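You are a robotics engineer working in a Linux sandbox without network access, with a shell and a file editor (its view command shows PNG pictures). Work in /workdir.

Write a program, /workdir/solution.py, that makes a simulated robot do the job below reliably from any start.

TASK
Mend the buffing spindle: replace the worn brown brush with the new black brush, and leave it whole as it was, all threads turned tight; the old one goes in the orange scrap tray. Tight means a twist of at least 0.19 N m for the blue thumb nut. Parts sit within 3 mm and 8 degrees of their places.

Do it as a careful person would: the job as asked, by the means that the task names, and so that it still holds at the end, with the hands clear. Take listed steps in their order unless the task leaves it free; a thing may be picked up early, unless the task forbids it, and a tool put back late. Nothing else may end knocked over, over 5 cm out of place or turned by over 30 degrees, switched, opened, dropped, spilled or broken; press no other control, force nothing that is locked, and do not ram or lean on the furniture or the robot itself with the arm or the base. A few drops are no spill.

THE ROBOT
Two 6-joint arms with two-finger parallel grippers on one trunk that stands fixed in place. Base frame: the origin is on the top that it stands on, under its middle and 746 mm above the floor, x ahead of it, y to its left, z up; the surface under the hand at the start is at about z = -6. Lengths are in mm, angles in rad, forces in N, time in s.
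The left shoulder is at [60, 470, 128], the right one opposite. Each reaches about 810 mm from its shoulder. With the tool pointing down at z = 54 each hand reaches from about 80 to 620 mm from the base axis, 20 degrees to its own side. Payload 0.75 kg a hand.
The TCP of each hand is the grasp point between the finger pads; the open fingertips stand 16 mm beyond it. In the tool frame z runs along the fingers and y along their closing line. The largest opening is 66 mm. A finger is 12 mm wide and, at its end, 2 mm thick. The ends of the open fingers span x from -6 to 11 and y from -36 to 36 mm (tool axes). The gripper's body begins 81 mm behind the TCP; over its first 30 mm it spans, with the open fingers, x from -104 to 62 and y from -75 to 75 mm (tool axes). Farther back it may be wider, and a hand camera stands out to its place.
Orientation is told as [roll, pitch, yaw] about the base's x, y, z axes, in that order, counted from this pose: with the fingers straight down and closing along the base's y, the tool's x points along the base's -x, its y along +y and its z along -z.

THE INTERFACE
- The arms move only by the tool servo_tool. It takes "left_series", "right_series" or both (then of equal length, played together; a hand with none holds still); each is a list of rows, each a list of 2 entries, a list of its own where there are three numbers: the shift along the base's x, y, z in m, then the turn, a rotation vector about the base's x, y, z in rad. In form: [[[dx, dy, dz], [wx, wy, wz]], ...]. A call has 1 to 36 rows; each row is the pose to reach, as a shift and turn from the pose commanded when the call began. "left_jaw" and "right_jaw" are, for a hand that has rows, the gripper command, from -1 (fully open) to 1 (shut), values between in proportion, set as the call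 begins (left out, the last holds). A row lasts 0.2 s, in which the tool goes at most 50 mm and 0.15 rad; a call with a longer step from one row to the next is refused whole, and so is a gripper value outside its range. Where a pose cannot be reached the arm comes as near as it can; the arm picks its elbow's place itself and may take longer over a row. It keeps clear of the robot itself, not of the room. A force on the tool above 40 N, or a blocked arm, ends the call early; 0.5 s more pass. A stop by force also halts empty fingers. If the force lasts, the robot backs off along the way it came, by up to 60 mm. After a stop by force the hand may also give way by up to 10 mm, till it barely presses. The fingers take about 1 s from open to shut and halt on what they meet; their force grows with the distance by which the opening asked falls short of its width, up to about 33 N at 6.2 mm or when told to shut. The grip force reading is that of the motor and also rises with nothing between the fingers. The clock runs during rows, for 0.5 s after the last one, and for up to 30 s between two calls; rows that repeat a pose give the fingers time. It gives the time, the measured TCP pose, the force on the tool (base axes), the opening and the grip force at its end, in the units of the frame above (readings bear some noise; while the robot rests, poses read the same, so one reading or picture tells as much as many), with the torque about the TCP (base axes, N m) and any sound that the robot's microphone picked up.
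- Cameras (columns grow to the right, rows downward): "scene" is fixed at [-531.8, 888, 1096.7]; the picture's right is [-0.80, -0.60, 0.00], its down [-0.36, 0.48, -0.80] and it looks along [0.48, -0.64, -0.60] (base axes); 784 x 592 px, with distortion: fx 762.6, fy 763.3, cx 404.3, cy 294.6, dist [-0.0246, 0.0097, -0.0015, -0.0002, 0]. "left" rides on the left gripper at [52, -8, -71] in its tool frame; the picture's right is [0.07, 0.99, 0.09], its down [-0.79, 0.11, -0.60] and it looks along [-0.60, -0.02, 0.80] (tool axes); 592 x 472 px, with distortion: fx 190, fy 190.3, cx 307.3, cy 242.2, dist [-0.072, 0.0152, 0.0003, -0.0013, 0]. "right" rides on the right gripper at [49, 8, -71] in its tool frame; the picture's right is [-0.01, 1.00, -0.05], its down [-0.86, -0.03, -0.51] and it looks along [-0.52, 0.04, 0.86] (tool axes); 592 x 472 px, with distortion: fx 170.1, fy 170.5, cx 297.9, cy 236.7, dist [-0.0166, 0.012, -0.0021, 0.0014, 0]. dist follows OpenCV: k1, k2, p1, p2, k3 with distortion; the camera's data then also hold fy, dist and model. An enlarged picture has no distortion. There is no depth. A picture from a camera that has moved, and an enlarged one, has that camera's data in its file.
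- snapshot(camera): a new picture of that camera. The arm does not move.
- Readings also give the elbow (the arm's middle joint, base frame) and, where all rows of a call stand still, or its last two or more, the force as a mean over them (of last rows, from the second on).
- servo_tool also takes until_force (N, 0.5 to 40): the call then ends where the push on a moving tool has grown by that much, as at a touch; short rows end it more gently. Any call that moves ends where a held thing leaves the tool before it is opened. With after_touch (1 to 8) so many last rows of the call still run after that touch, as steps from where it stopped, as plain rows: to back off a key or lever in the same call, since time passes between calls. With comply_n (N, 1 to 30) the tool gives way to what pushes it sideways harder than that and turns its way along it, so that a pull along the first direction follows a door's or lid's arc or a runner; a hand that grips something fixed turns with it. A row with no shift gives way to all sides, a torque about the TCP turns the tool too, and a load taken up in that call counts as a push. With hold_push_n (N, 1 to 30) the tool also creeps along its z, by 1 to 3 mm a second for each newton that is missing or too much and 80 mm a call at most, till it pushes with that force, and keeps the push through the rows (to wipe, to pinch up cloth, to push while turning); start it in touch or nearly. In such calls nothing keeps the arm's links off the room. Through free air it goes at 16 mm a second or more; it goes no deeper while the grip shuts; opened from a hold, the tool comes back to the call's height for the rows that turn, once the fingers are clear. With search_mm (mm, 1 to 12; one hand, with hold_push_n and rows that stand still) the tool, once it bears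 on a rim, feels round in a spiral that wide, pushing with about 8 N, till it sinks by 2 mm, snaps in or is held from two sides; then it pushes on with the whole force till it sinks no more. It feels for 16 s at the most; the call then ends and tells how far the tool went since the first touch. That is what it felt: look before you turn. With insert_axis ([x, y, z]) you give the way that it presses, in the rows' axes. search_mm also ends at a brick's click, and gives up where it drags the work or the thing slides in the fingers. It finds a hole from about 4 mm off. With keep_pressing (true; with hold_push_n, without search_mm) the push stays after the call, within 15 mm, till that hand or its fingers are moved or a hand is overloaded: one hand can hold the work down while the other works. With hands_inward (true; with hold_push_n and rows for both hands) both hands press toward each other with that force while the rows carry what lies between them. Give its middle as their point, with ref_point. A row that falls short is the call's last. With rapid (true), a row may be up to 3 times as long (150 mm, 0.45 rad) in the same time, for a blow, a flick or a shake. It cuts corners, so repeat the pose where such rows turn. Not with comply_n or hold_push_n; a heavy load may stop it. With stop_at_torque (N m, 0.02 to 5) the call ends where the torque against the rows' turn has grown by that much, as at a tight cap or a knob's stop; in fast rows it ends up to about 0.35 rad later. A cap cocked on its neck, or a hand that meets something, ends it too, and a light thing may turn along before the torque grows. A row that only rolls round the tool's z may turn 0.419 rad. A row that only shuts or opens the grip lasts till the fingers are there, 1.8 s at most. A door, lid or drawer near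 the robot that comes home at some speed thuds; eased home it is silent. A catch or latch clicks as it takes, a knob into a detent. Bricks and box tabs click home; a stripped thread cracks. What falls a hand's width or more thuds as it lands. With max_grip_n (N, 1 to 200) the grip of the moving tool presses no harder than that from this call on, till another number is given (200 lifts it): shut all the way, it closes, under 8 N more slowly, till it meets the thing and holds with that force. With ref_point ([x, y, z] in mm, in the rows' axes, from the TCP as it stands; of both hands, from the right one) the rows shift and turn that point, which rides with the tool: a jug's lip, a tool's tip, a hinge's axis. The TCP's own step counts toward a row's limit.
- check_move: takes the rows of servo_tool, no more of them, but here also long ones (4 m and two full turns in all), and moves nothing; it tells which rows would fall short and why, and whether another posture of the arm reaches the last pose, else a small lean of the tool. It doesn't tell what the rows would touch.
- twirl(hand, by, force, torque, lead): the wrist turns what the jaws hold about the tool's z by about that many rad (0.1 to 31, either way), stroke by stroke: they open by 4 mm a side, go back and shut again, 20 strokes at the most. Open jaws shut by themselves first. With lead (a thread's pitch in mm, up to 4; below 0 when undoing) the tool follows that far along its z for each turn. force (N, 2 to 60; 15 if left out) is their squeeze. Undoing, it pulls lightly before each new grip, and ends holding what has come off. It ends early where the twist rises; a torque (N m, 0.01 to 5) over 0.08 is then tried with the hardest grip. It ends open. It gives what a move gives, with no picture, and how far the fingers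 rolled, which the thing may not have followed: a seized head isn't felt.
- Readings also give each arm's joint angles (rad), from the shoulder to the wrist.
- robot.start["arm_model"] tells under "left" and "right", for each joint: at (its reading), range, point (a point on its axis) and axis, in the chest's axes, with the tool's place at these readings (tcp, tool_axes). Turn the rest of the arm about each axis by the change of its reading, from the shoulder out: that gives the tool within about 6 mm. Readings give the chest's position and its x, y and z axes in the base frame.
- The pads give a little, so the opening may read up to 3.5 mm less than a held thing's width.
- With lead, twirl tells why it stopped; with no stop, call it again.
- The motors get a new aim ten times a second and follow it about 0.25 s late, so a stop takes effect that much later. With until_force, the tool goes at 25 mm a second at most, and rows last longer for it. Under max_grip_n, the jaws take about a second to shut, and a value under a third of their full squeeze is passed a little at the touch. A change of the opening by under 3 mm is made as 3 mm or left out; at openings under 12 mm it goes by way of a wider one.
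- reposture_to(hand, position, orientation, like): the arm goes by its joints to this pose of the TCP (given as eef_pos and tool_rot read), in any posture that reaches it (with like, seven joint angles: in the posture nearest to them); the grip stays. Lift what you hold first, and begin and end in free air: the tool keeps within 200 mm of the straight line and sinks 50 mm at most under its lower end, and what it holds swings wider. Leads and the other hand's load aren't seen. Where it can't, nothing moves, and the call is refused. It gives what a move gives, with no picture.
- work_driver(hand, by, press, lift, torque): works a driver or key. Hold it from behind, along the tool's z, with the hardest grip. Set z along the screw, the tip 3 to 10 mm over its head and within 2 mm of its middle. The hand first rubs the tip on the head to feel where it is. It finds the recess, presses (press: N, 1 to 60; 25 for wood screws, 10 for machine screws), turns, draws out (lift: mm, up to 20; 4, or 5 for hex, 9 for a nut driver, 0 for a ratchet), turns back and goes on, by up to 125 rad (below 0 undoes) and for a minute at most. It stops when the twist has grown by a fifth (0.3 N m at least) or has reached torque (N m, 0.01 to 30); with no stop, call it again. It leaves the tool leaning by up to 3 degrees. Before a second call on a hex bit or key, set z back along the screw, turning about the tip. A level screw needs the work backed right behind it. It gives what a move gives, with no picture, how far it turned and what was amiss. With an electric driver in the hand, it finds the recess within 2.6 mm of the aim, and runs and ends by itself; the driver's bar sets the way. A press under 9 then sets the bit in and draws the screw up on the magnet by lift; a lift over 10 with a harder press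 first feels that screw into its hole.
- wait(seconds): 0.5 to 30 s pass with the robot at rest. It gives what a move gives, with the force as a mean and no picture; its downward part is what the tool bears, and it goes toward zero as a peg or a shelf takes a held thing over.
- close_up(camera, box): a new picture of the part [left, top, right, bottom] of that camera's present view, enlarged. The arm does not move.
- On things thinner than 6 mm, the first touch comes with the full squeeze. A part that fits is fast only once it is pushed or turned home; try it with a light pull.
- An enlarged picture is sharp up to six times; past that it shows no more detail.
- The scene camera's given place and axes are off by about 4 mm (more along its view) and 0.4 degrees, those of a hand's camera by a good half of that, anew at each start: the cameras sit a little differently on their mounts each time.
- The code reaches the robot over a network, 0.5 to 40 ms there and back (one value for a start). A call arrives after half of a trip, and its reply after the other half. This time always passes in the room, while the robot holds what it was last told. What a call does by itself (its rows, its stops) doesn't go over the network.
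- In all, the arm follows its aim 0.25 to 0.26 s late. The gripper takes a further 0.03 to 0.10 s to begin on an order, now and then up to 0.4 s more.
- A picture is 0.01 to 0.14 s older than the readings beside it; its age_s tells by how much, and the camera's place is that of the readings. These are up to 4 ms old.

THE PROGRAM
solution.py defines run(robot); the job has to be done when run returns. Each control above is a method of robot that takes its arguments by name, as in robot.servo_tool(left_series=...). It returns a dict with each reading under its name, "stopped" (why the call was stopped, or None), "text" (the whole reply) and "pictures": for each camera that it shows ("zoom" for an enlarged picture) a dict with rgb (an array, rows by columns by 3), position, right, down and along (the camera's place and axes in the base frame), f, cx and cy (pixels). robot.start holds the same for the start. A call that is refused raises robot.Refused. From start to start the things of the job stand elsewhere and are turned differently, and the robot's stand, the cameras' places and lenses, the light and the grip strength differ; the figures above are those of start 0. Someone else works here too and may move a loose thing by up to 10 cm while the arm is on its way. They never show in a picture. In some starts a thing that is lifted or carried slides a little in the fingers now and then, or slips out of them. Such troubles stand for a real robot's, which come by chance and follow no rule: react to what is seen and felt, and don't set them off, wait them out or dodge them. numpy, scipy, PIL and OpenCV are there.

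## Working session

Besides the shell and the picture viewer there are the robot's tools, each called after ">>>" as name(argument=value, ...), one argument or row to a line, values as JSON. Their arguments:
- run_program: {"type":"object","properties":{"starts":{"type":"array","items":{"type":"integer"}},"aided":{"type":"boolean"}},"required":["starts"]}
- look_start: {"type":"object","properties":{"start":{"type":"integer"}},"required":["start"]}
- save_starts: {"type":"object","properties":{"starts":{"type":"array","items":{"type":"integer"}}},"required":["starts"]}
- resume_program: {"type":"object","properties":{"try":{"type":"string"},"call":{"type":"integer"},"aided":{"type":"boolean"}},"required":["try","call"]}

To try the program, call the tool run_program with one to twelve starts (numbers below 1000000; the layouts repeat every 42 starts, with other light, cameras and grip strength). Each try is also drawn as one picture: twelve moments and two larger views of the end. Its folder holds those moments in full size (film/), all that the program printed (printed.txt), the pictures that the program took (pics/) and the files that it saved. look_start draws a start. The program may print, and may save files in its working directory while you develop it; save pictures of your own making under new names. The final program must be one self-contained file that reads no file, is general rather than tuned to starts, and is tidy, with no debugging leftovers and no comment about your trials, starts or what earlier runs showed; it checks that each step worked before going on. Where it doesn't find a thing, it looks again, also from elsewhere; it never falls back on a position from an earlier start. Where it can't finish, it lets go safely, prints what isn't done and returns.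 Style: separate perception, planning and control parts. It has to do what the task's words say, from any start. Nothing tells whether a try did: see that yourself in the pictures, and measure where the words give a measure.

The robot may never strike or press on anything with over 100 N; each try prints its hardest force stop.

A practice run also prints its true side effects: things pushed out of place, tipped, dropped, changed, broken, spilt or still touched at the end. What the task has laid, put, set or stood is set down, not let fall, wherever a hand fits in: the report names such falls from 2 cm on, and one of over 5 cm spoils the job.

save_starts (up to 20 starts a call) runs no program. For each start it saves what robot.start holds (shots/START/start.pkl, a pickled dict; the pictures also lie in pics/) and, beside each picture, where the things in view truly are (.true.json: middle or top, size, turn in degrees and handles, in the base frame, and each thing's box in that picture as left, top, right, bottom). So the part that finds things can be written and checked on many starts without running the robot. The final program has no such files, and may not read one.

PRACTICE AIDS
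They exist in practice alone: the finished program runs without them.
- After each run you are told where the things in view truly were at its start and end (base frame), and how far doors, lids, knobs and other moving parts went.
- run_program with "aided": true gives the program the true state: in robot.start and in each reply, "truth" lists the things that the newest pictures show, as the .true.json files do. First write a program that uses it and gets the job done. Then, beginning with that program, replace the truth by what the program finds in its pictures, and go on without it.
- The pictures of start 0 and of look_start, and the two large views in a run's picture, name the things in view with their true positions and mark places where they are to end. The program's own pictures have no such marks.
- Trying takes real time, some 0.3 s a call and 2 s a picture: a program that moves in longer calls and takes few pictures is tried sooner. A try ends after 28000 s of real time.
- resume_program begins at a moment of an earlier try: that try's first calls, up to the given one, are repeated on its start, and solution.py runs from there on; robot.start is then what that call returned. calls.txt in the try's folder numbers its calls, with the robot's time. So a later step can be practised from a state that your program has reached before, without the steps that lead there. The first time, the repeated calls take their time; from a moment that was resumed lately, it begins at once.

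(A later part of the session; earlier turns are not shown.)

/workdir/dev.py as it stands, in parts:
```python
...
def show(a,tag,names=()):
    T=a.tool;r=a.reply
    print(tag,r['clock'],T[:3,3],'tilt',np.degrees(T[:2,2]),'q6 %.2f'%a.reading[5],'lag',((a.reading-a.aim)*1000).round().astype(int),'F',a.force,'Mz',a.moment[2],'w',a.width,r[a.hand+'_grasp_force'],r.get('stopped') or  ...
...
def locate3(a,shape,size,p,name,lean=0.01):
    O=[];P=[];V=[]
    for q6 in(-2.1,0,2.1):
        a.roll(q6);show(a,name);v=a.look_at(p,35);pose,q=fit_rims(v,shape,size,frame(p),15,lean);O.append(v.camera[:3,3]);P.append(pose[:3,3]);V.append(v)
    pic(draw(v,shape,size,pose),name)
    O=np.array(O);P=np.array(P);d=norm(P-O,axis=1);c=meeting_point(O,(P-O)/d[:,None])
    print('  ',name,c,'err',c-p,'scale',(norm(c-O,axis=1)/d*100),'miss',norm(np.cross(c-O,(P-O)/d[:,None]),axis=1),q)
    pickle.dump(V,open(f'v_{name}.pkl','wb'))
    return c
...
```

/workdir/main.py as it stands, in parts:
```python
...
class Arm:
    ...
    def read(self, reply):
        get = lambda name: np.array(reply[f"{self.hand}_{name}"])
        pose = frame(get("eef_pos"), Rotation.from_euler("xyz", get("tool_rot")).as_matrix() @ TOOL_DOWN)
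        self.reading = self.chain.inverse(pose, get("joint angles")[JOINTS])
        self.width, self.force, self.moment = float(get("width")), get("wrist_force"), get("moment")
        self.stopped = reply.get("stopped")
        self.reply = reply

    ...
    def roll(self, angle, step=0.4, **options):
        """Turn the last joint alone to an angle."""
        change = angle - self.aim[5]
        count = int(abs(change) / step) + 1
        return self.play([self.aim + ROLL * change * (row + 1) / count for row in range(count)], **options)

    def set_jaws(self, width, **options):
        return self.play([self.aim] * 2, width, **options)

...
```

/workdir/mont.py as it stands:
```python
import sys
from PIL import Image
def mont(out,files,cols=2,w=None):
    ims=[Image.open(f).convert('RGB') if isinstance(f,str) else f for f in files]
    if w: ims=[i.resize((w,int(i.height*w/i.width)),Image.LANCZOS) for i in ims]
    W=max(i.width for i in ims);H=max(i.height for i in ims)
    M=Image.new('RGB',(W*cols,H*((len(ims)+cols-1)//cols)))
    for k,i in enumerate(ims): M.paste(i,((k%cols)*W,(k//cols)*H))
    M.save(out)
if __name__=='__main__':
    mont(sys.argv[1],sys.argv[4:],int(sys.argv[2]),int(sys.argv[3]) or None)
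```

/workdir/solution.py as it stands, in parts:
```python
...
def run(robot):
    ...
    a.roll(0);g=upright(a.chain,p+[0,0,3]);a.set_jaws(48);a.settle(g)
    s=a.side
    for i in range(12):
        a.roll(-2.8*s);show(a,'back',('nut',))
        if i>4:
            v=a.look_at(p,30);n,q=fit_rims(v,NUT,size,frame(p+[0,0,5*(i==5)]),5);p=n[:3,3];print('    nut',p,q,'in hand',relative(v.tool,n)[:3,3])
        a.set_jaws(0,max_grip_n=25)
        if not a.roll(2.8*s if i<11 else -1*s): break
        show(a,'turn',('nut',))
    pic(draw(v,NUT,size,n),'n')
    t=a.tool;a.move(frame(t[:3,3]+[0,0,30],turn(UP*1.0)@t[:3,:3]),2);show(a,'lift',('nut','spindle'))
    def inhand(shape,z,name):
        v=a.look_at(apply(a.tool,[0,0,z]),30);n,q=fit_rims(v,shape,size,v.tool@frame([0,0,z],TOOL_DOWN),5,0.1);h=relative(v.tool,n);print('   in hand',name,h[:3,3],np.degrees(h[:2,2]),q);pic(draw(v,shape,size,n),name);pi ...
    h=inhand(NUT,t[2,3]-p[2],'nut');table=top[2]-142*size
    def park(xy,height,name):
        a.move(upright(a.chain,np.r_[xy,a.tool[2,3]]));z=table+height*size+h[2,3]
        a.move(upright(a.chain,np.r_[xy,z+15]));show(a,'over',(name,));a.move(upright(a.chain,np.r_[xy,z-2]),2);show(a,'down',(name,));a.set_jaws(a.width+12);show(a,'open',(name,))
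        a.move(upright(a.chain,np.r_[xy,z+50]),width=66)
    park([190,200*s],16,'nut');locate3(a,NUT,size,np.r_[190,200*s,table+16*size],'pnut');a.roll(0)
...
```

```bash
cd /workdir; ls runs | tail -2; cat > lg.sh <<'E'
#!/bin/sh
cat runs/$1*/out.txt | tr -s ' ' | sed "s/\.0,/,/g; s/\.0\]/]/g" | cut -c1-260
E
chmod +x lg.sh; ./lg.sh 017 | tail -n +9
```

```text
016_start8
017_start8
back 165.1 [207.7 39. 138.6] tilt [0. 0.3] q6 -2.73 lag [ -6 7 -10 2 22 68] F [ 0.7 -2.4 0.4] Mz 0.65 w 31.1 24.0 ('mb nut', [206, 42, 128], -155, 0)
turn 169.4 [207.1 38.5 139.5] tilt [0.2 0.2] q6 2.79 lag [ -3 6 -11 -1 22 -10] F [0.4 3.1 2.3] Mz -0.06 w 30.3 21.5 ('mb nut', [206, 42, 129], 156, 0)
back 172.7 [208.2 38.3 138.4] tilt [0.1 0.2] q6 -2.73 lag [ -6 9 -13 0 22 68] F [ 1.9 -3.2 1.1] Mz 0.58 w 31.1 24.6 ('mb nut', [206, 42, 128], -155, 0)
 nut [206.6 38.9 135.2] 0.8805970149253731 in hand [-1.5 0.6 3.1]
turn 177.1 [207.2 37.8 139.1] tilt [0.3 0.1] q6 2.79 lag [ -3 6 -11 -3 19 -12] F [ 1.1 -1.9 3.4] Mz -0.01 w 30.3 22.4 ('mb nut', [206, 42, 129], 156, 0)
back 180.5 [207.7 38.6 138.3] tilt [0.2 0.2] q6 -2.73 lag [-5 7 -9 -1 20 68] F [-2. 1.8 -0.4] Mz 0.55 w 30.7 23.2 ('mb nut', [206, 42, 128], -155, 0)
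 nut [206.5 39. 135.3] 0.8656716417910447 in hand [-1.4 0.5 3. ]
turn 184.8 [207. 38.6 139.2] tilt [0.2 0.4] q6 2.79 lag [ -3 7 -13 -2 25 -11] F [ 1.5 -1.7 6.8] Mz 0.01 w 30.3 21.8 ('mb nut', [206, 42, 128], 155, 0)
back 188.2 [208. 38.3 138.4] tilt [0.2 0.2] q6 -2.73 lag [ -5 8 -11 -1 19 71] F [ 0.8 -4.1 -0.5] Mz 0.56 w 30.7 23.4 ('mb nut', [206, 42, 128], -155, 0)
 nut [206.4 38.9 135.2] 0.9029850746268657 in hand [-1.4 0.6 2.8]
turn 192.6 [206.9 38.2 139.1] tilt [0.2 0.2] q6 2.79 lag [ -3 7 -11 -1 22 -13] F [ 0.6 -1.9 4.5] Mz 0.01 w 30.3 22.6 ('mb nut', [206, 42, 129], 155, 0)
back 195.9 [208.1 38.3 138. ] tilt [0.2 0.1] q6 -2.73 lag [-5 7 -9 -1 17 70] F [ 0.7 -2.8 0.4] Mz 0.64 w 30.7 24.3 ('mb nut', [206, 42, 128], -155, 0)
 nut [206.4 39.1 135.2] 0.9029850746268657 in hand [-1.7 0.6 2.8]
turn 200.3 [206.9 38.2 139. ] tilt [0.3 0.2] q6 2.79 lag [ -2 6 -11 -2 21 -10] F [ 0.9 -1.2 2.5] Mz 0.0 w 30.3 22.5 ('mb nut', [206, 42, 129], 155, 0)
back 203.6 [207.4 38.5 137.9] tilt [0.1 0.3] q6 -2.73 lag [ -5 9 -10 1 21 68] F [ 0.1 -1.2 -0.5] Mz 0.6 w 30.7 23.4 ('mb nut', [206, 42, 128], -156, 0)
 nut [206.6 39.2 135.3] 0.8656716417910447 in hand [-0.9 0.5 2.7]
turn 208.0 [206.7 38.4 138.8] tilt [0.2 0.2] q6 2.79 lag [ -3 6 -9 -1 20 -13] F [ 0.7 0.9 -0.5] Mz 0.01 w 30.3 22.2 ('mb nut', [206, 42, 129], 156, 0)
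back 211.3 [207.9 38.4 137.7] tilt [0.1 0.2] q6 -2.73 lag [-5 8 -9 0 18 70] F [-1. 1.3 1.4] Mz 0.58 w 30.7 23.1 ('mb nut', [206, 42, 128], -156, 0)
 nut [206.3 39.3 135.3] 0.8955223880597015 in hand [-1.6 0.5 2.6]
turn 215.7 [206.6 38.4 138.9] tilt [0.3 0.3] q6 2.79 lag [ -1 7 -11 -3 22 -11] F [ 1.3 1.3 -0.6] Mz -0.02 w 30.3 22.1 ('mb nut', [206, 42, 129], 156, 0)
back 219.0 [207.7 38.6 137.7] tilt [0.2 0.3] q6 -2.73 lag [-4 8 -8 -2 18 66] F [-2.6 4. 0. ] Mz 0.56 w 30.7 23.3 ('mb nut', [206, 42, 128], -156, 0)
 nut [206.2 39.4 135.3] 0.9029850746268657 in hand [-1.5 0.5 2.5]
turn 221.6 [207.1 39.6 138.1] tilt [0.1 0.6] q6 -1.02 lag [ -4 8 -10 -2 26 -16] F [-1.2 4.3 5.5] Mz -0.12 w 30.3 22.1 ('mb nut', [206, 42, 128], -62, 0)
lift 225.7 [203.6 42.1 154.9] tilt [-1.2 1.9] q6 -0.01 lag [ 0 37 15 2 18 -4] F [ -3.7 8.6 -21.2] Mz -0.07 w 30.3 22.4 ('pindle', [203, 47, 83], -113, 1) ('mb nut', [203, 45, 145], -5, 2)
 in hand nut [-0.9 0.2 2.5] [ 0.7 -0.8] 0.9328358208955224
over 228.5 [193.6 112.5 109.6] tilt [ 1.6 -5.7] q6 0.01 lag [0 0 0 0 0 0] F [-0.3 -1.9 5. ] Mz 0.0 w 5.5 0.4 stopped in row 5 (left hand): the held thing left the tool; the commanded pose is now the measured one ('mb nut', [200, 72, 128], -9, 0)
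down 243.2 [189.2 199.7 13.8] tilt [ 0. -0.9] q6 0.00 lag [ -1 -22 10 9 -12 -8] F [-1. 1.6 1.3] Mz -0.01 w 0.0 8.5 ('mb nut', [200, 72, 128], -9, 0)
open 244.3 [189.3 200.5 12.7] tilt [ 0. -0.6] q6 0.00 lag [ -1 -18 10 6 -11 -7] F [-0.1 0. 1.9] Mz 0.06 w 11.8 0.1 ('mb nut', [200, 72, 128], -9, 0)
pnut 247.5 [189.9 200. 69.1] tilt [-1.8 1. ] q6 -2.12 lag [-15 11 -19 29 38 -25] F [-2.3 5.6 -0.1] Mz -0.02 w 65.9 0.1 
pnut 249.4 [192. 199.3 67.2] tilt [-0. -0.4] q6 -0.01 lag [ -8 -2 4 9 -6 -14] F [ 2.8 -5.3 -0.5] Mz 0.03 w 65.9 0.0 
pnut 251.2 [190.3 201.8 68. ] tilt [0.9 2.1] q6 2.13 lag [ 15 6 -10 -29 30 29] F [-1.5 4.6 -1. ] Mz -0.01 w 65.9 0.1 
 pnut [194.4 209.5 18.3] err [4.4 9.5 6.4] scale [100.4 95.8 93.2] miss [ 9.9 15.7 6.6] 0.0
flange 260.8 [206.7 38.4 171.2] tilt [-2.2 2.5] q6 -2.11 lag [-11 27 -40 25 48 -6] F [-2.4 9.7 -2.8] Mz 0.04 w 65.9 0.1 
flange 262.6 [209.1 36. 162.7] tilt [-0.6 1.2] q6 -0.01 lag [ -6 18 2 6 -14 -9] F [ 4.8 -10.8 1.5] Mz 0.02 w 65.9 0.0 
flange 264.6 [207.8 39.3 170.4] tilt [0.7 3.3] q6 2.10 lag [ 9 22 -29 -26 39 3] F [-2. 8.1 -3.8] Mz -0.01 w 65.9 0.0 
 flange [215.5 35.8 91.7] err [ 8.8 -2.3 -27.6] scale [119.8 122.5 121.7] miss [3.7 9.3 7.5] 0.5515463917525774
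CHECKPOINT nutoff call 132
at 281.9 [213.8 32. 109.8] tilt [ 0.4 -1.1] q6 0.00 lag [ 2 -25 -2 1 -7 -11] F [-2.7 4.2 15.4] Mz -0.02 w 38.1 0.1 ('flange', [201, 72, 113], -121, 1)
shut 283.4 [221.4 33.2 109.6] tilt [ 0.7 -1.4] q6 0.01 lag [-13 -24 -2 -2 -13 -4] F [ 1. -0.6 14. ] Mz -0.04 w 0.0 26.1 ('pindle', [200, 72, 66], -112, 0) ('flange', [200, 71, 113], -125, 1)
lift 289.0 [214.9 34.1 139.4] tilt [-0.3 0.2] q6 0.00 lag [ -3 15 19 3 -22 -9] F [ 0.6 -3.1 -2.6] Mz -0.03 w 0.0 26.1 ('pindle', [200, 72, 66], -112, 0) ('flange', [200, 72, 112], -125, 0)
 in hand flange [-3.9 0.6 7.4] [4.5 0.5] 0.2328042328042328
over 294.0 [148.9 264.7 33.4] tilt [-0.2 -0.1] q6 0.00 lag [ -5 -27 3 7 2 -12] F [-0.3 -1. 3.3] Mz -0.04 w 0.0 25.4 ('flange', [214, 82, 112], -85, 0)
down 296.9 [150.2 260.5 14.3] tilt [ 0.2 -0. ] q6 0.02 lag [ -4 -30 6 2 0 0] F [ 1.2 -0.8 3.1] Mz 0.03 w 0.0 25.8 ('flange', [214, 82, 112], -85, 0)
open 298.0 [150.3 260.9 13.6] tilt [0.1 0.2] q6 0.02 lag [ -5 -26 5 2 1 -3] F [0.2 0.4 0.5] Mz 0.05 w 11.8 0.0 ('flange', [214, 82, 112], -85, 0)
pflange 301.2 [148.8 260.6 68.7] tilt [-1.8 0.8] q6 -2.13 lag [-20 2 -12 28 35 -31] F [-1.6 5.2 -1.2] Mz 0.02 w 65.5 0.0 
pflange 303.1 [150.4 257.6 68.1] tilt [-0. -0.5] q6 -0.01 lag [ -5 -8 -1 7 0 -13] F [ 1.8 -5.5 -0.9] Mz 0.02 w 65.5 0.0 
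pflange 304.9 [148.7 261. 68.2] tilt [0.8 2.1] q6 2.13 lag [ 23 4 -12 -29 36 32] F [-1.6 4.5 -1.2] Mz -0.01 w 65.5 0.1 
 pflange [157. 272. 22.1] err [ 7. 12. 13.2] scale [87.4 89.6 91.4] miss [2. 4.5 3.8] 0.0
worn 320.1 [205.9 38.9 180.9] tilt [-1.4 0.8] q6 -2.10 lag [ -9 23 -32 21 40 0] F [-2.8 8. -2.9] Mz 0.0 w 65.5 0.2 
worn 321.9 [208. 36.5 172.2] tilt [ 0.2 -0.1] q6 -0.00 lag [ -3 19 3 1 -13 -4] F [ 4.1 -10.9 1.8] Mz 0.02 w 65.5 0.0 
worn 323.8 [207.6 39.3 180.2] tilt [1.2 1.6] q6 2.10 lag [ 8 24 -31 -24 37 2] F [-3.7 9.2 -2.8] Mz 0.04 w 65.5 0.0 
 worn [206.1 36.1 84.6] err [ -0.6 -2.1 -21.9] scale [118.8 119.2 115.1] miss [2.5 3.5 1.5] 0.5333333333333333
CHECKPOINT flangeoff call 166
at 344.2 [207.7 34.5 109.3] tilt [ 1. -1.7] q6 0.03 lag [ -6 -44 -19 -11 20 13] F [-3.4 10.3 29.1] Mz 0.27 w 53.3 0.5 (' brush', [214, 82, 85], -104, 2)
shut 345.7 [221.9 37.2 109.8] tilt [ 1.5 -2.1] q6 0.01 lag [-35 -44 -20 -16 10 -8] F [ 3. 7.1 25.2] Mz -0.02 w 0.0 23.7 ('pindle', [214, 82, 66], -96, 0) (' brush', [214, 82, 85], -119, 2)
lift 348.9 [203.6 35.4 120.7] tilt [-0.1 -0.2] q6 0.01 lag [-3 2 5 0 1 -6] F [-0.3 1.5 -1.7] Mz -0.03 w 0.0 23.1 ('pindle', [214, 82, 66], -96, 0) (' brush', [214, 82, 85], -142, 0)
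lift 353.4 [220.5 34.7 162.1] tilt [ 1.1 -1.3] q6 0.00 lag [ 1 23 -2 1 3 -7] F [ 0.9 -2.8 -2.8] Mz 0.03 w 0.0 23.0 ('pindle', [214, 82, 66], -96, 0) (' brush', [214, 82, 85], -142, 0)
lift 356.9 [222. 35.9 200.4] tilt [ 1.7 -2.2] q6 0.00 lag [ 3 26 -9 -1 4 -7] F [ 0.7 -4.8 -1.7] Mz -0.04 w 0.0 22.8 ('pindle', [214, 82, 66], -96, 0) (' brush', [214, 82, 85], -142, 0)
 in hand worn [ 1.6 -3.8 8.3] [-1.9 -0.2] 0.15432098765432098
over 361.3 [328.7 132.1 66.7] tilt [ 0.2 -0.2] q6 0.01 lag [ -2 -10 -6 -1 4 3] F [ 0.7 -0.3 3.1] Mz -0.02 w 0.0 23.1 (' brush', [214, 82, 85], -142, 0)
down 364.6 [328.2 131.7 41.4] tilt [-0.2 0.4] q6 0.01 lag [-1 -8 4 -2 0 3] F [-2.9 5.3 0.7] Mz 0.01 w 0.0 23.1 (' brush', [214, 82, 85], -142, 0)
open 365.7 [328.3 131.5 41.4] tilt [-0.2 0.4] q6 0.01 lag [-1 -8 3 -2 0 3] F [ 1.4 -0.3 2. ] Mz 0.01 w 11.8 0.0 (' brush', [214, 82, 85], -142, 0)
pworn 369.0 [328.5 128.9 102.2] tilt [-1.6 0.2] q6 -2.10 lag [ -6 17 -26 19 41 -3] F [-4. 3.9 -0.9] Mz 0.03 w 65.9 0.0 
pworn 370.8 [331.2 128.3 96.9] tilt [-0. -0.4] q6 -0.01 lag [-3 14 -3 3 -2 -5] F [ 5.3 -6.9 -0.7] Mz 0.06 w 65.9 0.1 
pworn 372.6 [329.4 129.4 103.5] tilt [0. 1.5] q6 2.11 lag [ 8 16 -29 -18 45 8] F [-4.9 6.6 -1.3] Mz -0.05 w 65.9 0.1 
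 pworn [335.4 131. 64.4] err [ 5.4 1. 25.9] scale [78.8 83. 84.5] miss [11.8 16.1 6.6] 0.0
spacer 382.1 [207.4 38. 172.7] tilt [-1.5 0.7] q6 -2.10 lag [ -8 20 -35 19 41 -2] F [-3.2 8.6 -3.1] Mz -0.01 w 65.9 0.1 
spacer 384.0 [209.5 36.2 165.5] tilt [-0.3 0.2] q6 -0.01 lag [ -4 19 -10 3 2 -8] F [ 3.8 -9.4 1.6] Mz 0.01 w 65.9 0.0 
spacer 385.9 [208.9 38.5 171.8] tilt [0.4 1.8] q6 2.10 lag [ 5 25 -40 -16 47 -1] F [-1.2 4.5 -1. ] Mz 0.01 w 65.9 0.0 
 spacer [208.7 41.3 69.6] err [2.1 3.2 5.5] scale [98.3 96.4 97.7] miss [2.5 5.1 4. ] 0.6363636363636364
tip 389.5 [207.2 38.3 171.5] tilt [-1.6 1. ] q6 -2.11 lag [ -8 23 -36 19 44 -8] F [-1.5 6. -2.7] Mz 0.02 w 65.9 0.1 
tip 391.4 [210.2 36.4 164.4] tilt [-0.4 0.4] q6 -0.01 lag [ -6 22 -12 4 4 -9] F [ 2.9 -9.2 -0.1] Mz -0.04 w 65.9 0.1 
tip 393.2 [208.6 38.6 171. ] tilt [0.3 1.7] q6 2.10 lag [ 5 23 -35 -15 42 -4] F [-2.1 8.8 -2.5] Mz -0.01 w 65.9 0.1 
 tip [206.5 46. 122.2] err [ -0.1 7.9 -13.9] scale [123.1 119.1 114.3] miss [13.8 8.9 9.6] 0.0
CHECKPOINT bare call 210
```

```bash
cd /workdir && python3 - <<'E'
s=open('solution.py').read()
s=s.replace("        show(a,'turn',('nut',))\n","        show(a,'turn',('nut',))\n        if i<11: a.set_jaws(48)\n")
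open('solution.py','w').write(s)
s=open('dev.py').read()
s=s.replace("a.roll(q6);show(a,name);v=","a.roll(q6);v=")
open('dev.py','w').write(s)
E
```

```text
(no output)
```

>>> resume_program(
  try="016_start8",
  call=59,
  aided=true,
)

```text
start 8: the program ran to its end; ended at 406 s after 163 calls; force stops 0; side effects: none; picture: runs/018_start8/film.png
truly, at the start (base frame, mm): buffing spindle middle [206.0, 41.0, 66.0], turned -144.0 degrees; cotton buffing wheel middle [206.0, 41.0, 38.0], turned -144.0 degrees; new black brush middle [386.0, 269.0, 26.0], turned 23.0 degrees; clamp flange middle [206.0, 41.0, 112.0], turned -144.0 degrees; blue thumb nut middle [206.0, 41.0, 128.0], turned -144.0 degrees; worn brown brush middle [206.0, 41.0, 85.0], turned -144.0 degrees; scrap top [310.0, -179.0, 0.0], turned -92.0 degrees; brush board middle [354.0, 242.0, 7.0], turned -110.0 degrees; orange scrap tray middle [310.0, -179.0, 12.0], turned -92.0 degrees; leaflet middle [569.0, -36.0, 129.0], turned -97.0 degrees; red plug middle [197.0, -444.0, 2.0], turned 28.0 degrees; red lead middle [286.0, -481.0, -1.0]
truly, at the end (base frame, mm): buffing spindle middle [206.0, 42.0, 66.0], turned -144.0 degrees; cotton buffing wheel middle [206.0, 42.0, 38.0], turned -144.0 degrees; steel spacer middle [206.0, 42.0, 58.0], turned -144.0 degrees; new black brush middle [386.0, 269.0, 26.0], turned 23.0 degrees; clamp flange middle [155.0, 267.0, 3.0], turned -135.0 degrees; blue thumb nut middle [184.0, 204.0, 4.0], turned -105.0 degrees; worn brown brush middle [329.0, 135.0, 17.0], turned -123.0 degrees; scrap top [310.0, -179.0, 0.0], turned -92.0 degrees; orange scrap tray middle [310.0, -179.0, 12.0], turned -92.0 degrees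; brush board middle [354.0, 242.0, 7.0], turned -110.0 degrees; red plug middle [197.0, -444.0, 2.0], turned 28.0 degrees; red lead middle [286.0, -481.0, -1.0]; red plug middle [224.0, -561.0, 2.0], turned 131.0 degrees; leaflet middle [569.0, -36.0, 129.0], turned -97.0 degrees
```

```bash
cd /workdir; ./lg.sh 018 | tail -n +11
```

```text
back 179.2 [206. 39.8 138.5] tilt [0.1 0.4] q6 -2.79 lag [-1 4 -6 -2 21 7] F [0.4 1.4 2. ] Mz 0.02 w 48.5 0.1 ('mb nut', [206, 42, 133], -21, 0)
 nut [206.5 37.9 141.1] 0.9699248120300752 in hand [ 1.9 0.5 -2.6]
turn 184.7 [206.9 40.6 139.3] tilt [0.1 0.4] q6 2.79 lag [ -3 3 -7 -2 24 -11] F [-2. 6.4 0.6] Mz -0.07 w 30.3 25.7 ('mb nut', [206, 42, 134], -68, 0)
back 189.1 [205.4 39.9 138. ] tilt [-0.1 0.5] q6 -2.79 lag [-1 6 -7 1 23 8] F [-1.2 7.3 -2. ] Mz 0.0 w 48.1 0.0 ('mb nut', [206, 42, 134], -68, 0)
 nut [206.7 38.1 142.1] 0.9624060150375939 in hand [ 2.2 0.2 -4.1]
turn 194.1 [207.2 40.9 138.3] tilt [0.1 0.8] q6 2.79 lag [ -3 7 -10 -3 30 -11] F [-1.3 5.1 4.4] Mz -0.06 w 30.3 18.9 ('mb nut', [206, 41, 134], -113, 0)
back 198.5 [206.8 39.8 138. ] tilt [0.1 0.5] q6 -2.79 lag [-2 7 -9 -2 23 8] F [-0.7 3.9 0.1] Mz -0.03 w 48.1 0.1 ('mb nut', [206, 41, 134], -114, 0)
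 nut [206.8 37.7 142.4] 0.9548872180451128 in hand [ 1.8 1.2 -4.5]
turn 203.7 [207.1 38.5 137.9] tilt [0.3 0.2] q6 2.79 lag [ -1 8 -10 -4 17 -10] F [-0.2 2.3 1.2] Mz -0.05 w 30.3 21.1 ('mb nut', [206, 41, 134], -156, 0)
back 208.1 [205.5 39.7 137.9] tilt [-0.1 0.5] q6 -2.79 lag [-1 7 -8 0 24 6] F [-2.4 5.7 -1.6] Mz 0.0 w 48.5 0.0 ('mb nut', [206, 41, 134], -156, 0)
 nut [206.7 37.4 142.4] 0.9473684210526315 in hand [ 2.3 0.2 -4.6]
turn 213.0 [207. 40.5 137.7] tilt [0.1 0.6] q6 2.79 lag [-3 7 -8 -2 25 -6] F [-1.7 7. 1.1] Mz -0.03 w 31.4 22.5 ('mb nut', [206, 41, 134], 165, 0)
back 217.5 [205.9 39.7 137.8] tilt [-0.1 0.4] q6 -2.80 lag [-2 7 -8 1 23 3] F [-0.9 3.7 -1.1] Mz 0.03 w 48.5 0.0 ('mb nut', [206, 41, 134], 165, 0)
 nut [206.4 37.9 142.4] 0.9473684210526315 in hand [ 1.9 0.5 -4.8]
turn 222.4 [207. 40.4 137.9] tilt [0.1 0.5] q6 2.79 lag [-3 6 -7 -2 23 -9] F [-0.9 4.3 2.9] Mz 0.0 w 32.2 22.8 ('mb nut', [206, 41, 134], 125, 0)
back 227.0 [205.9 39.9 138.2] tilt [-0.1 0.4] q6 -2.80 lag [-2 5 -7 1 22 1] F [-1.1 6.6 -3. ] Mz -0.04 w 48.1 0.0 ('mb nut', [206, 41, 134], 125, 0)
 nut [206.6 37.7 142.6] 0.9398496240601504 in hand [ 2. 0.5 -4.5]
turn 232.0 [206.9 39.6 138.1] tilt [0.2 0.4] q6 2.80 lag [-2 6 -8 -3 22 -4] F [0.3 0.4 1.9] Mz -0.03 w 32.6 22.3 ('mb nut', [206, 41, 134], 85, 0)
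back 236.5 [206.3 40.2 138.1] tilt [0.1 0.6] q6 -2.80 lag [-1 7 -9 -4 26 3] F [-0.6 2.3 -0.1] Mz 0.01 w 48.5 0.0 ('mb nut', [206, 41, 134], 85, 0)
 nut [206.7 37.9 142.4] 0.9624060150375939 in hand [ 2.4 1.2 -4.5]
turn 239.7 [205.6 37.3 138.6] tilt [ 0.1 -0.2] q6 -1.01 lag [ 0 7 -10 2 16 -12] F [ 1.3 -2.7 0.8] Mz 0.02 w 32.6 23.0 ('mb nut', [206, 42, 135], -171, 0)
lift 243.8 [205.1 38.6 165.6] tilt [-0.2 0.5] q6 -0.01 lag [ -1 27 -7 6 19 -13] F [-0.4 0.8 -4.2] Mz -0.02 w 32.6 23.0 ('pindle', [206, 42, 66], -144, 0) ('mb nut', [204, 44, 162], -114, 1)
 in hand nut [ 1.6 0.3 -3.9] [-0.1 -0.1] 0.9624060150375939
over 248.4 [190.5 201.8 27.1] tilt [ 0.3 -0.5] q6 0.01 lag [ -3 -13 -6 0 23 -1] F [ 1.7 -1.7 2.8] Mz -0.03 w 32.6 22.5 ('mb nut', [187, 206, 23], -105, 0)
down 251.5 [189.4 201.1 12.9] tilt [ 0.1 -0.1] q6 0.01 lag [ -2 -36 -7 -1 44 0] F [-3.8 6.2 29.7] Mz 0.19 w 32.6 23.1 ('mb nut', [186, 205, 8], -106, 0)
open 252.6 [184.4 198.6 12.9] tilt [-0.3 -0.4] q6 0.02 lag [ 10 -36 -6 12 42 5] F [-7.9 6.8 34.2] Mz 0.25 w 43.7 0.1 ('mb nut', [184, 204, 4], -105, 0)
 pnut [186.4 201.7 13. ] err [-3.6 1.7 1.1] scale [99.7 99.3 99.8] miss [0.4 0.2 0.4] 1.0
 flange [206.7 38.4 119.3] err [0. 0.3 0. ] scale [98.3 96.1 98.5] miss [0.2 0.3 0.3] 0.9020618556701031
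CHECKPOINT nutoff call 143
at 296.6 [207.3 37.4 126.4] tilt [ 0.1 -0.2] q6 0.01 lag [-2 2 -9 3 15 -5] F [ 0.5 -1.2 2.5] Mz 0.01 w 38.1 0.1 ('flange', [206, 42, 112], -144, 0)
shut 297.7 [207.2 37.5 126.2] tilt [ 0. -0.1] q6 0.01 lag [ -2 4 -10 3 17 -3] F [0.4 1.2 0.4] Mz -0.04 w 24.8 33.3 ('pindle', [206, 42, 66], -144, 0) ('flange', [206, 41, 113], -138, 0)
lift 303.2 [206.3 38.5 167.9] tilt [-0.3 0.4] q6 0.01 lag [-2 27 -5 4 19 -7] F [ 0.1 -3.2 -3.7] Mz -0.03 w 24.8 32.7 ('pindle', [206, 42, 66], -144, 0) ('flange', [205, 42, 154], -138, 1)
 in hand flange [-0. 0.5 8. ] [-1.1 0.4] 0.585635359116022
over 308.4 [148.9 262.8 36.2] tilt [-0.1 -0.3] q6 0.01 lag [ -5 -17 -10 5 33 -5] F [1.4 0.9 3.3] Mz -0.04 w 24.8 33.3 ('flange', [146, 265, 22], -134, 0)
down 311.5 [148.9 259.8 16.4] tilt [ 0.2 -0.2] q6 0.02 lag [ 2 -26 -8 3 35 3] F [-1.6 1.5 12.2] Mz 0.11 w 24.8 33.4 ('flange', [146, 262, 3], -134, 0)
open 312.6 [148.8 259.5 16.1] tilt [ 0.2 -0.4] q6 0.01 lag [ 2 -26 -7 4 31 -2] F [-1.9 0.2 11.1] Mz 0.04 w 36.6 0.0 ('flange', [150, 264, 3], -134, 0)
 pflange [157.3 264.7 9.4] err [7.3 4.7 0.5] scale [98.5 95.9 98.4] miss [0.2 0.3 0.4] 0.8556701030927835
 worn [206.5 38.7 106.4] err [-0.2 0.5 -0.1] scale [98.4 96.1 98.3] miss [0.4 0.3 0.4] 0.8343949044585988
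CHECKPOINT flangeoff call 178
at 357.1 [206.9 38.3 111.7] tilt [0. 0.] q6 -0.00 lag [ -2 2 -12 4 21 -16] F [0.6 0.5 2. ] Mz -0.03 w 53.6 0.1 (' brush', [206, 42, 85], -143, 0)
shut 358.4 [206.9 38.3 111.3] tilt [0. 0.] q6 0.01 lag [ -2 2 -12 4 21 -7] F [ 0. -1.9 3.5] Mz 0.01 w 40.0 32.5 ('pindle', [206, 42, 66], -144, 0) (' brush', [206, 42, 85], -143, 0)
lift 361.5 [206.4 38.6 136.4] tilt [-0.1 0.4] q6 0.00 lag [ -1 29 -5 3 15 -10] F [ 2. -7.5 -1.9] Mz -0.03 w 40.0 32.2 ('pindle', [206, 42, 66], -144, 0) (' brush', [206, 42, 110], -144, 0)
lift 364.8 [206.1 39.3 170. ] tilt [-0.1 0.3] q6 0.01 lag [ 0 29 -1 3 16 -7] F [ 0.2 -2.1 -4.9] Mz 0.0 w 40.0 32.3 ('pindle', [206, 42, 66], -144, 0) (' brush', [205, 43, 144], -143, 0)
lift 367.9 [206.6 37.9 202.2] tilt [0.2 0. ] q6 0.01 lag [ 2 27 -5 1 18 -7] F [ 0.4 0.7 -4.4] Mz -0.01 w 40.0 33.5 ('pindle', [206, 42, 66], -144, 0) (' brush', [206, 42, 176], -143, 1)
 in hand worn [-0.6 0.5 5.2] [-2.8 0.5] 0.852760736196319
over 372.5 [328.4 132.4 61.1] tilt [ 0.1 -0.1] q6 0.01 lag [-2 -5 -4 3 19 4] F [ 1.2 -0.5 2.5] Mz 0.03 w 40.0 32.9 (' brush', [327, 136, 33], -123, 1)
down 375.4 [330. 130.6 45.4] tilt [ 0.1 -0.2] q6 0.01 lag [ -3 -14 -3 3 23 3] F [-2.4 2.7 10.4] Mz 0.11 w 40.0 33.1 (' brush', [328, 134, 18], -124, 0)
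open 376.6 [328.6 128.6 44.4] tilt [ 0.2 -0.2] q6 0.01 lag [ 2 -11 -4 3 20 2] F [-2. 0. 7.9] Mz 0.12 w 51.8 0.0 (' brush', [329, 134, 18], -124, 0)
 pworn [330.5 131. 40.9] err [0.5 1. 2.4] scale [96.2 97.5 97.9] miss [0.5 0.5 0.2] 0.8867924528301887
 spacer [206.7 38.9 64.6] err [0.1 0.8 0.5] scale [98. 96.5 98.4] miss [0.2 0.1 0.2] 0.7181818181818181
 tip [206.5 38.1 136.3] err [-0.1 -0. 0.3] scale [100.2 95.2 118.8] miss [0.2 0.6 0.4] 1.0
CHECKPOINT bare call 222
```

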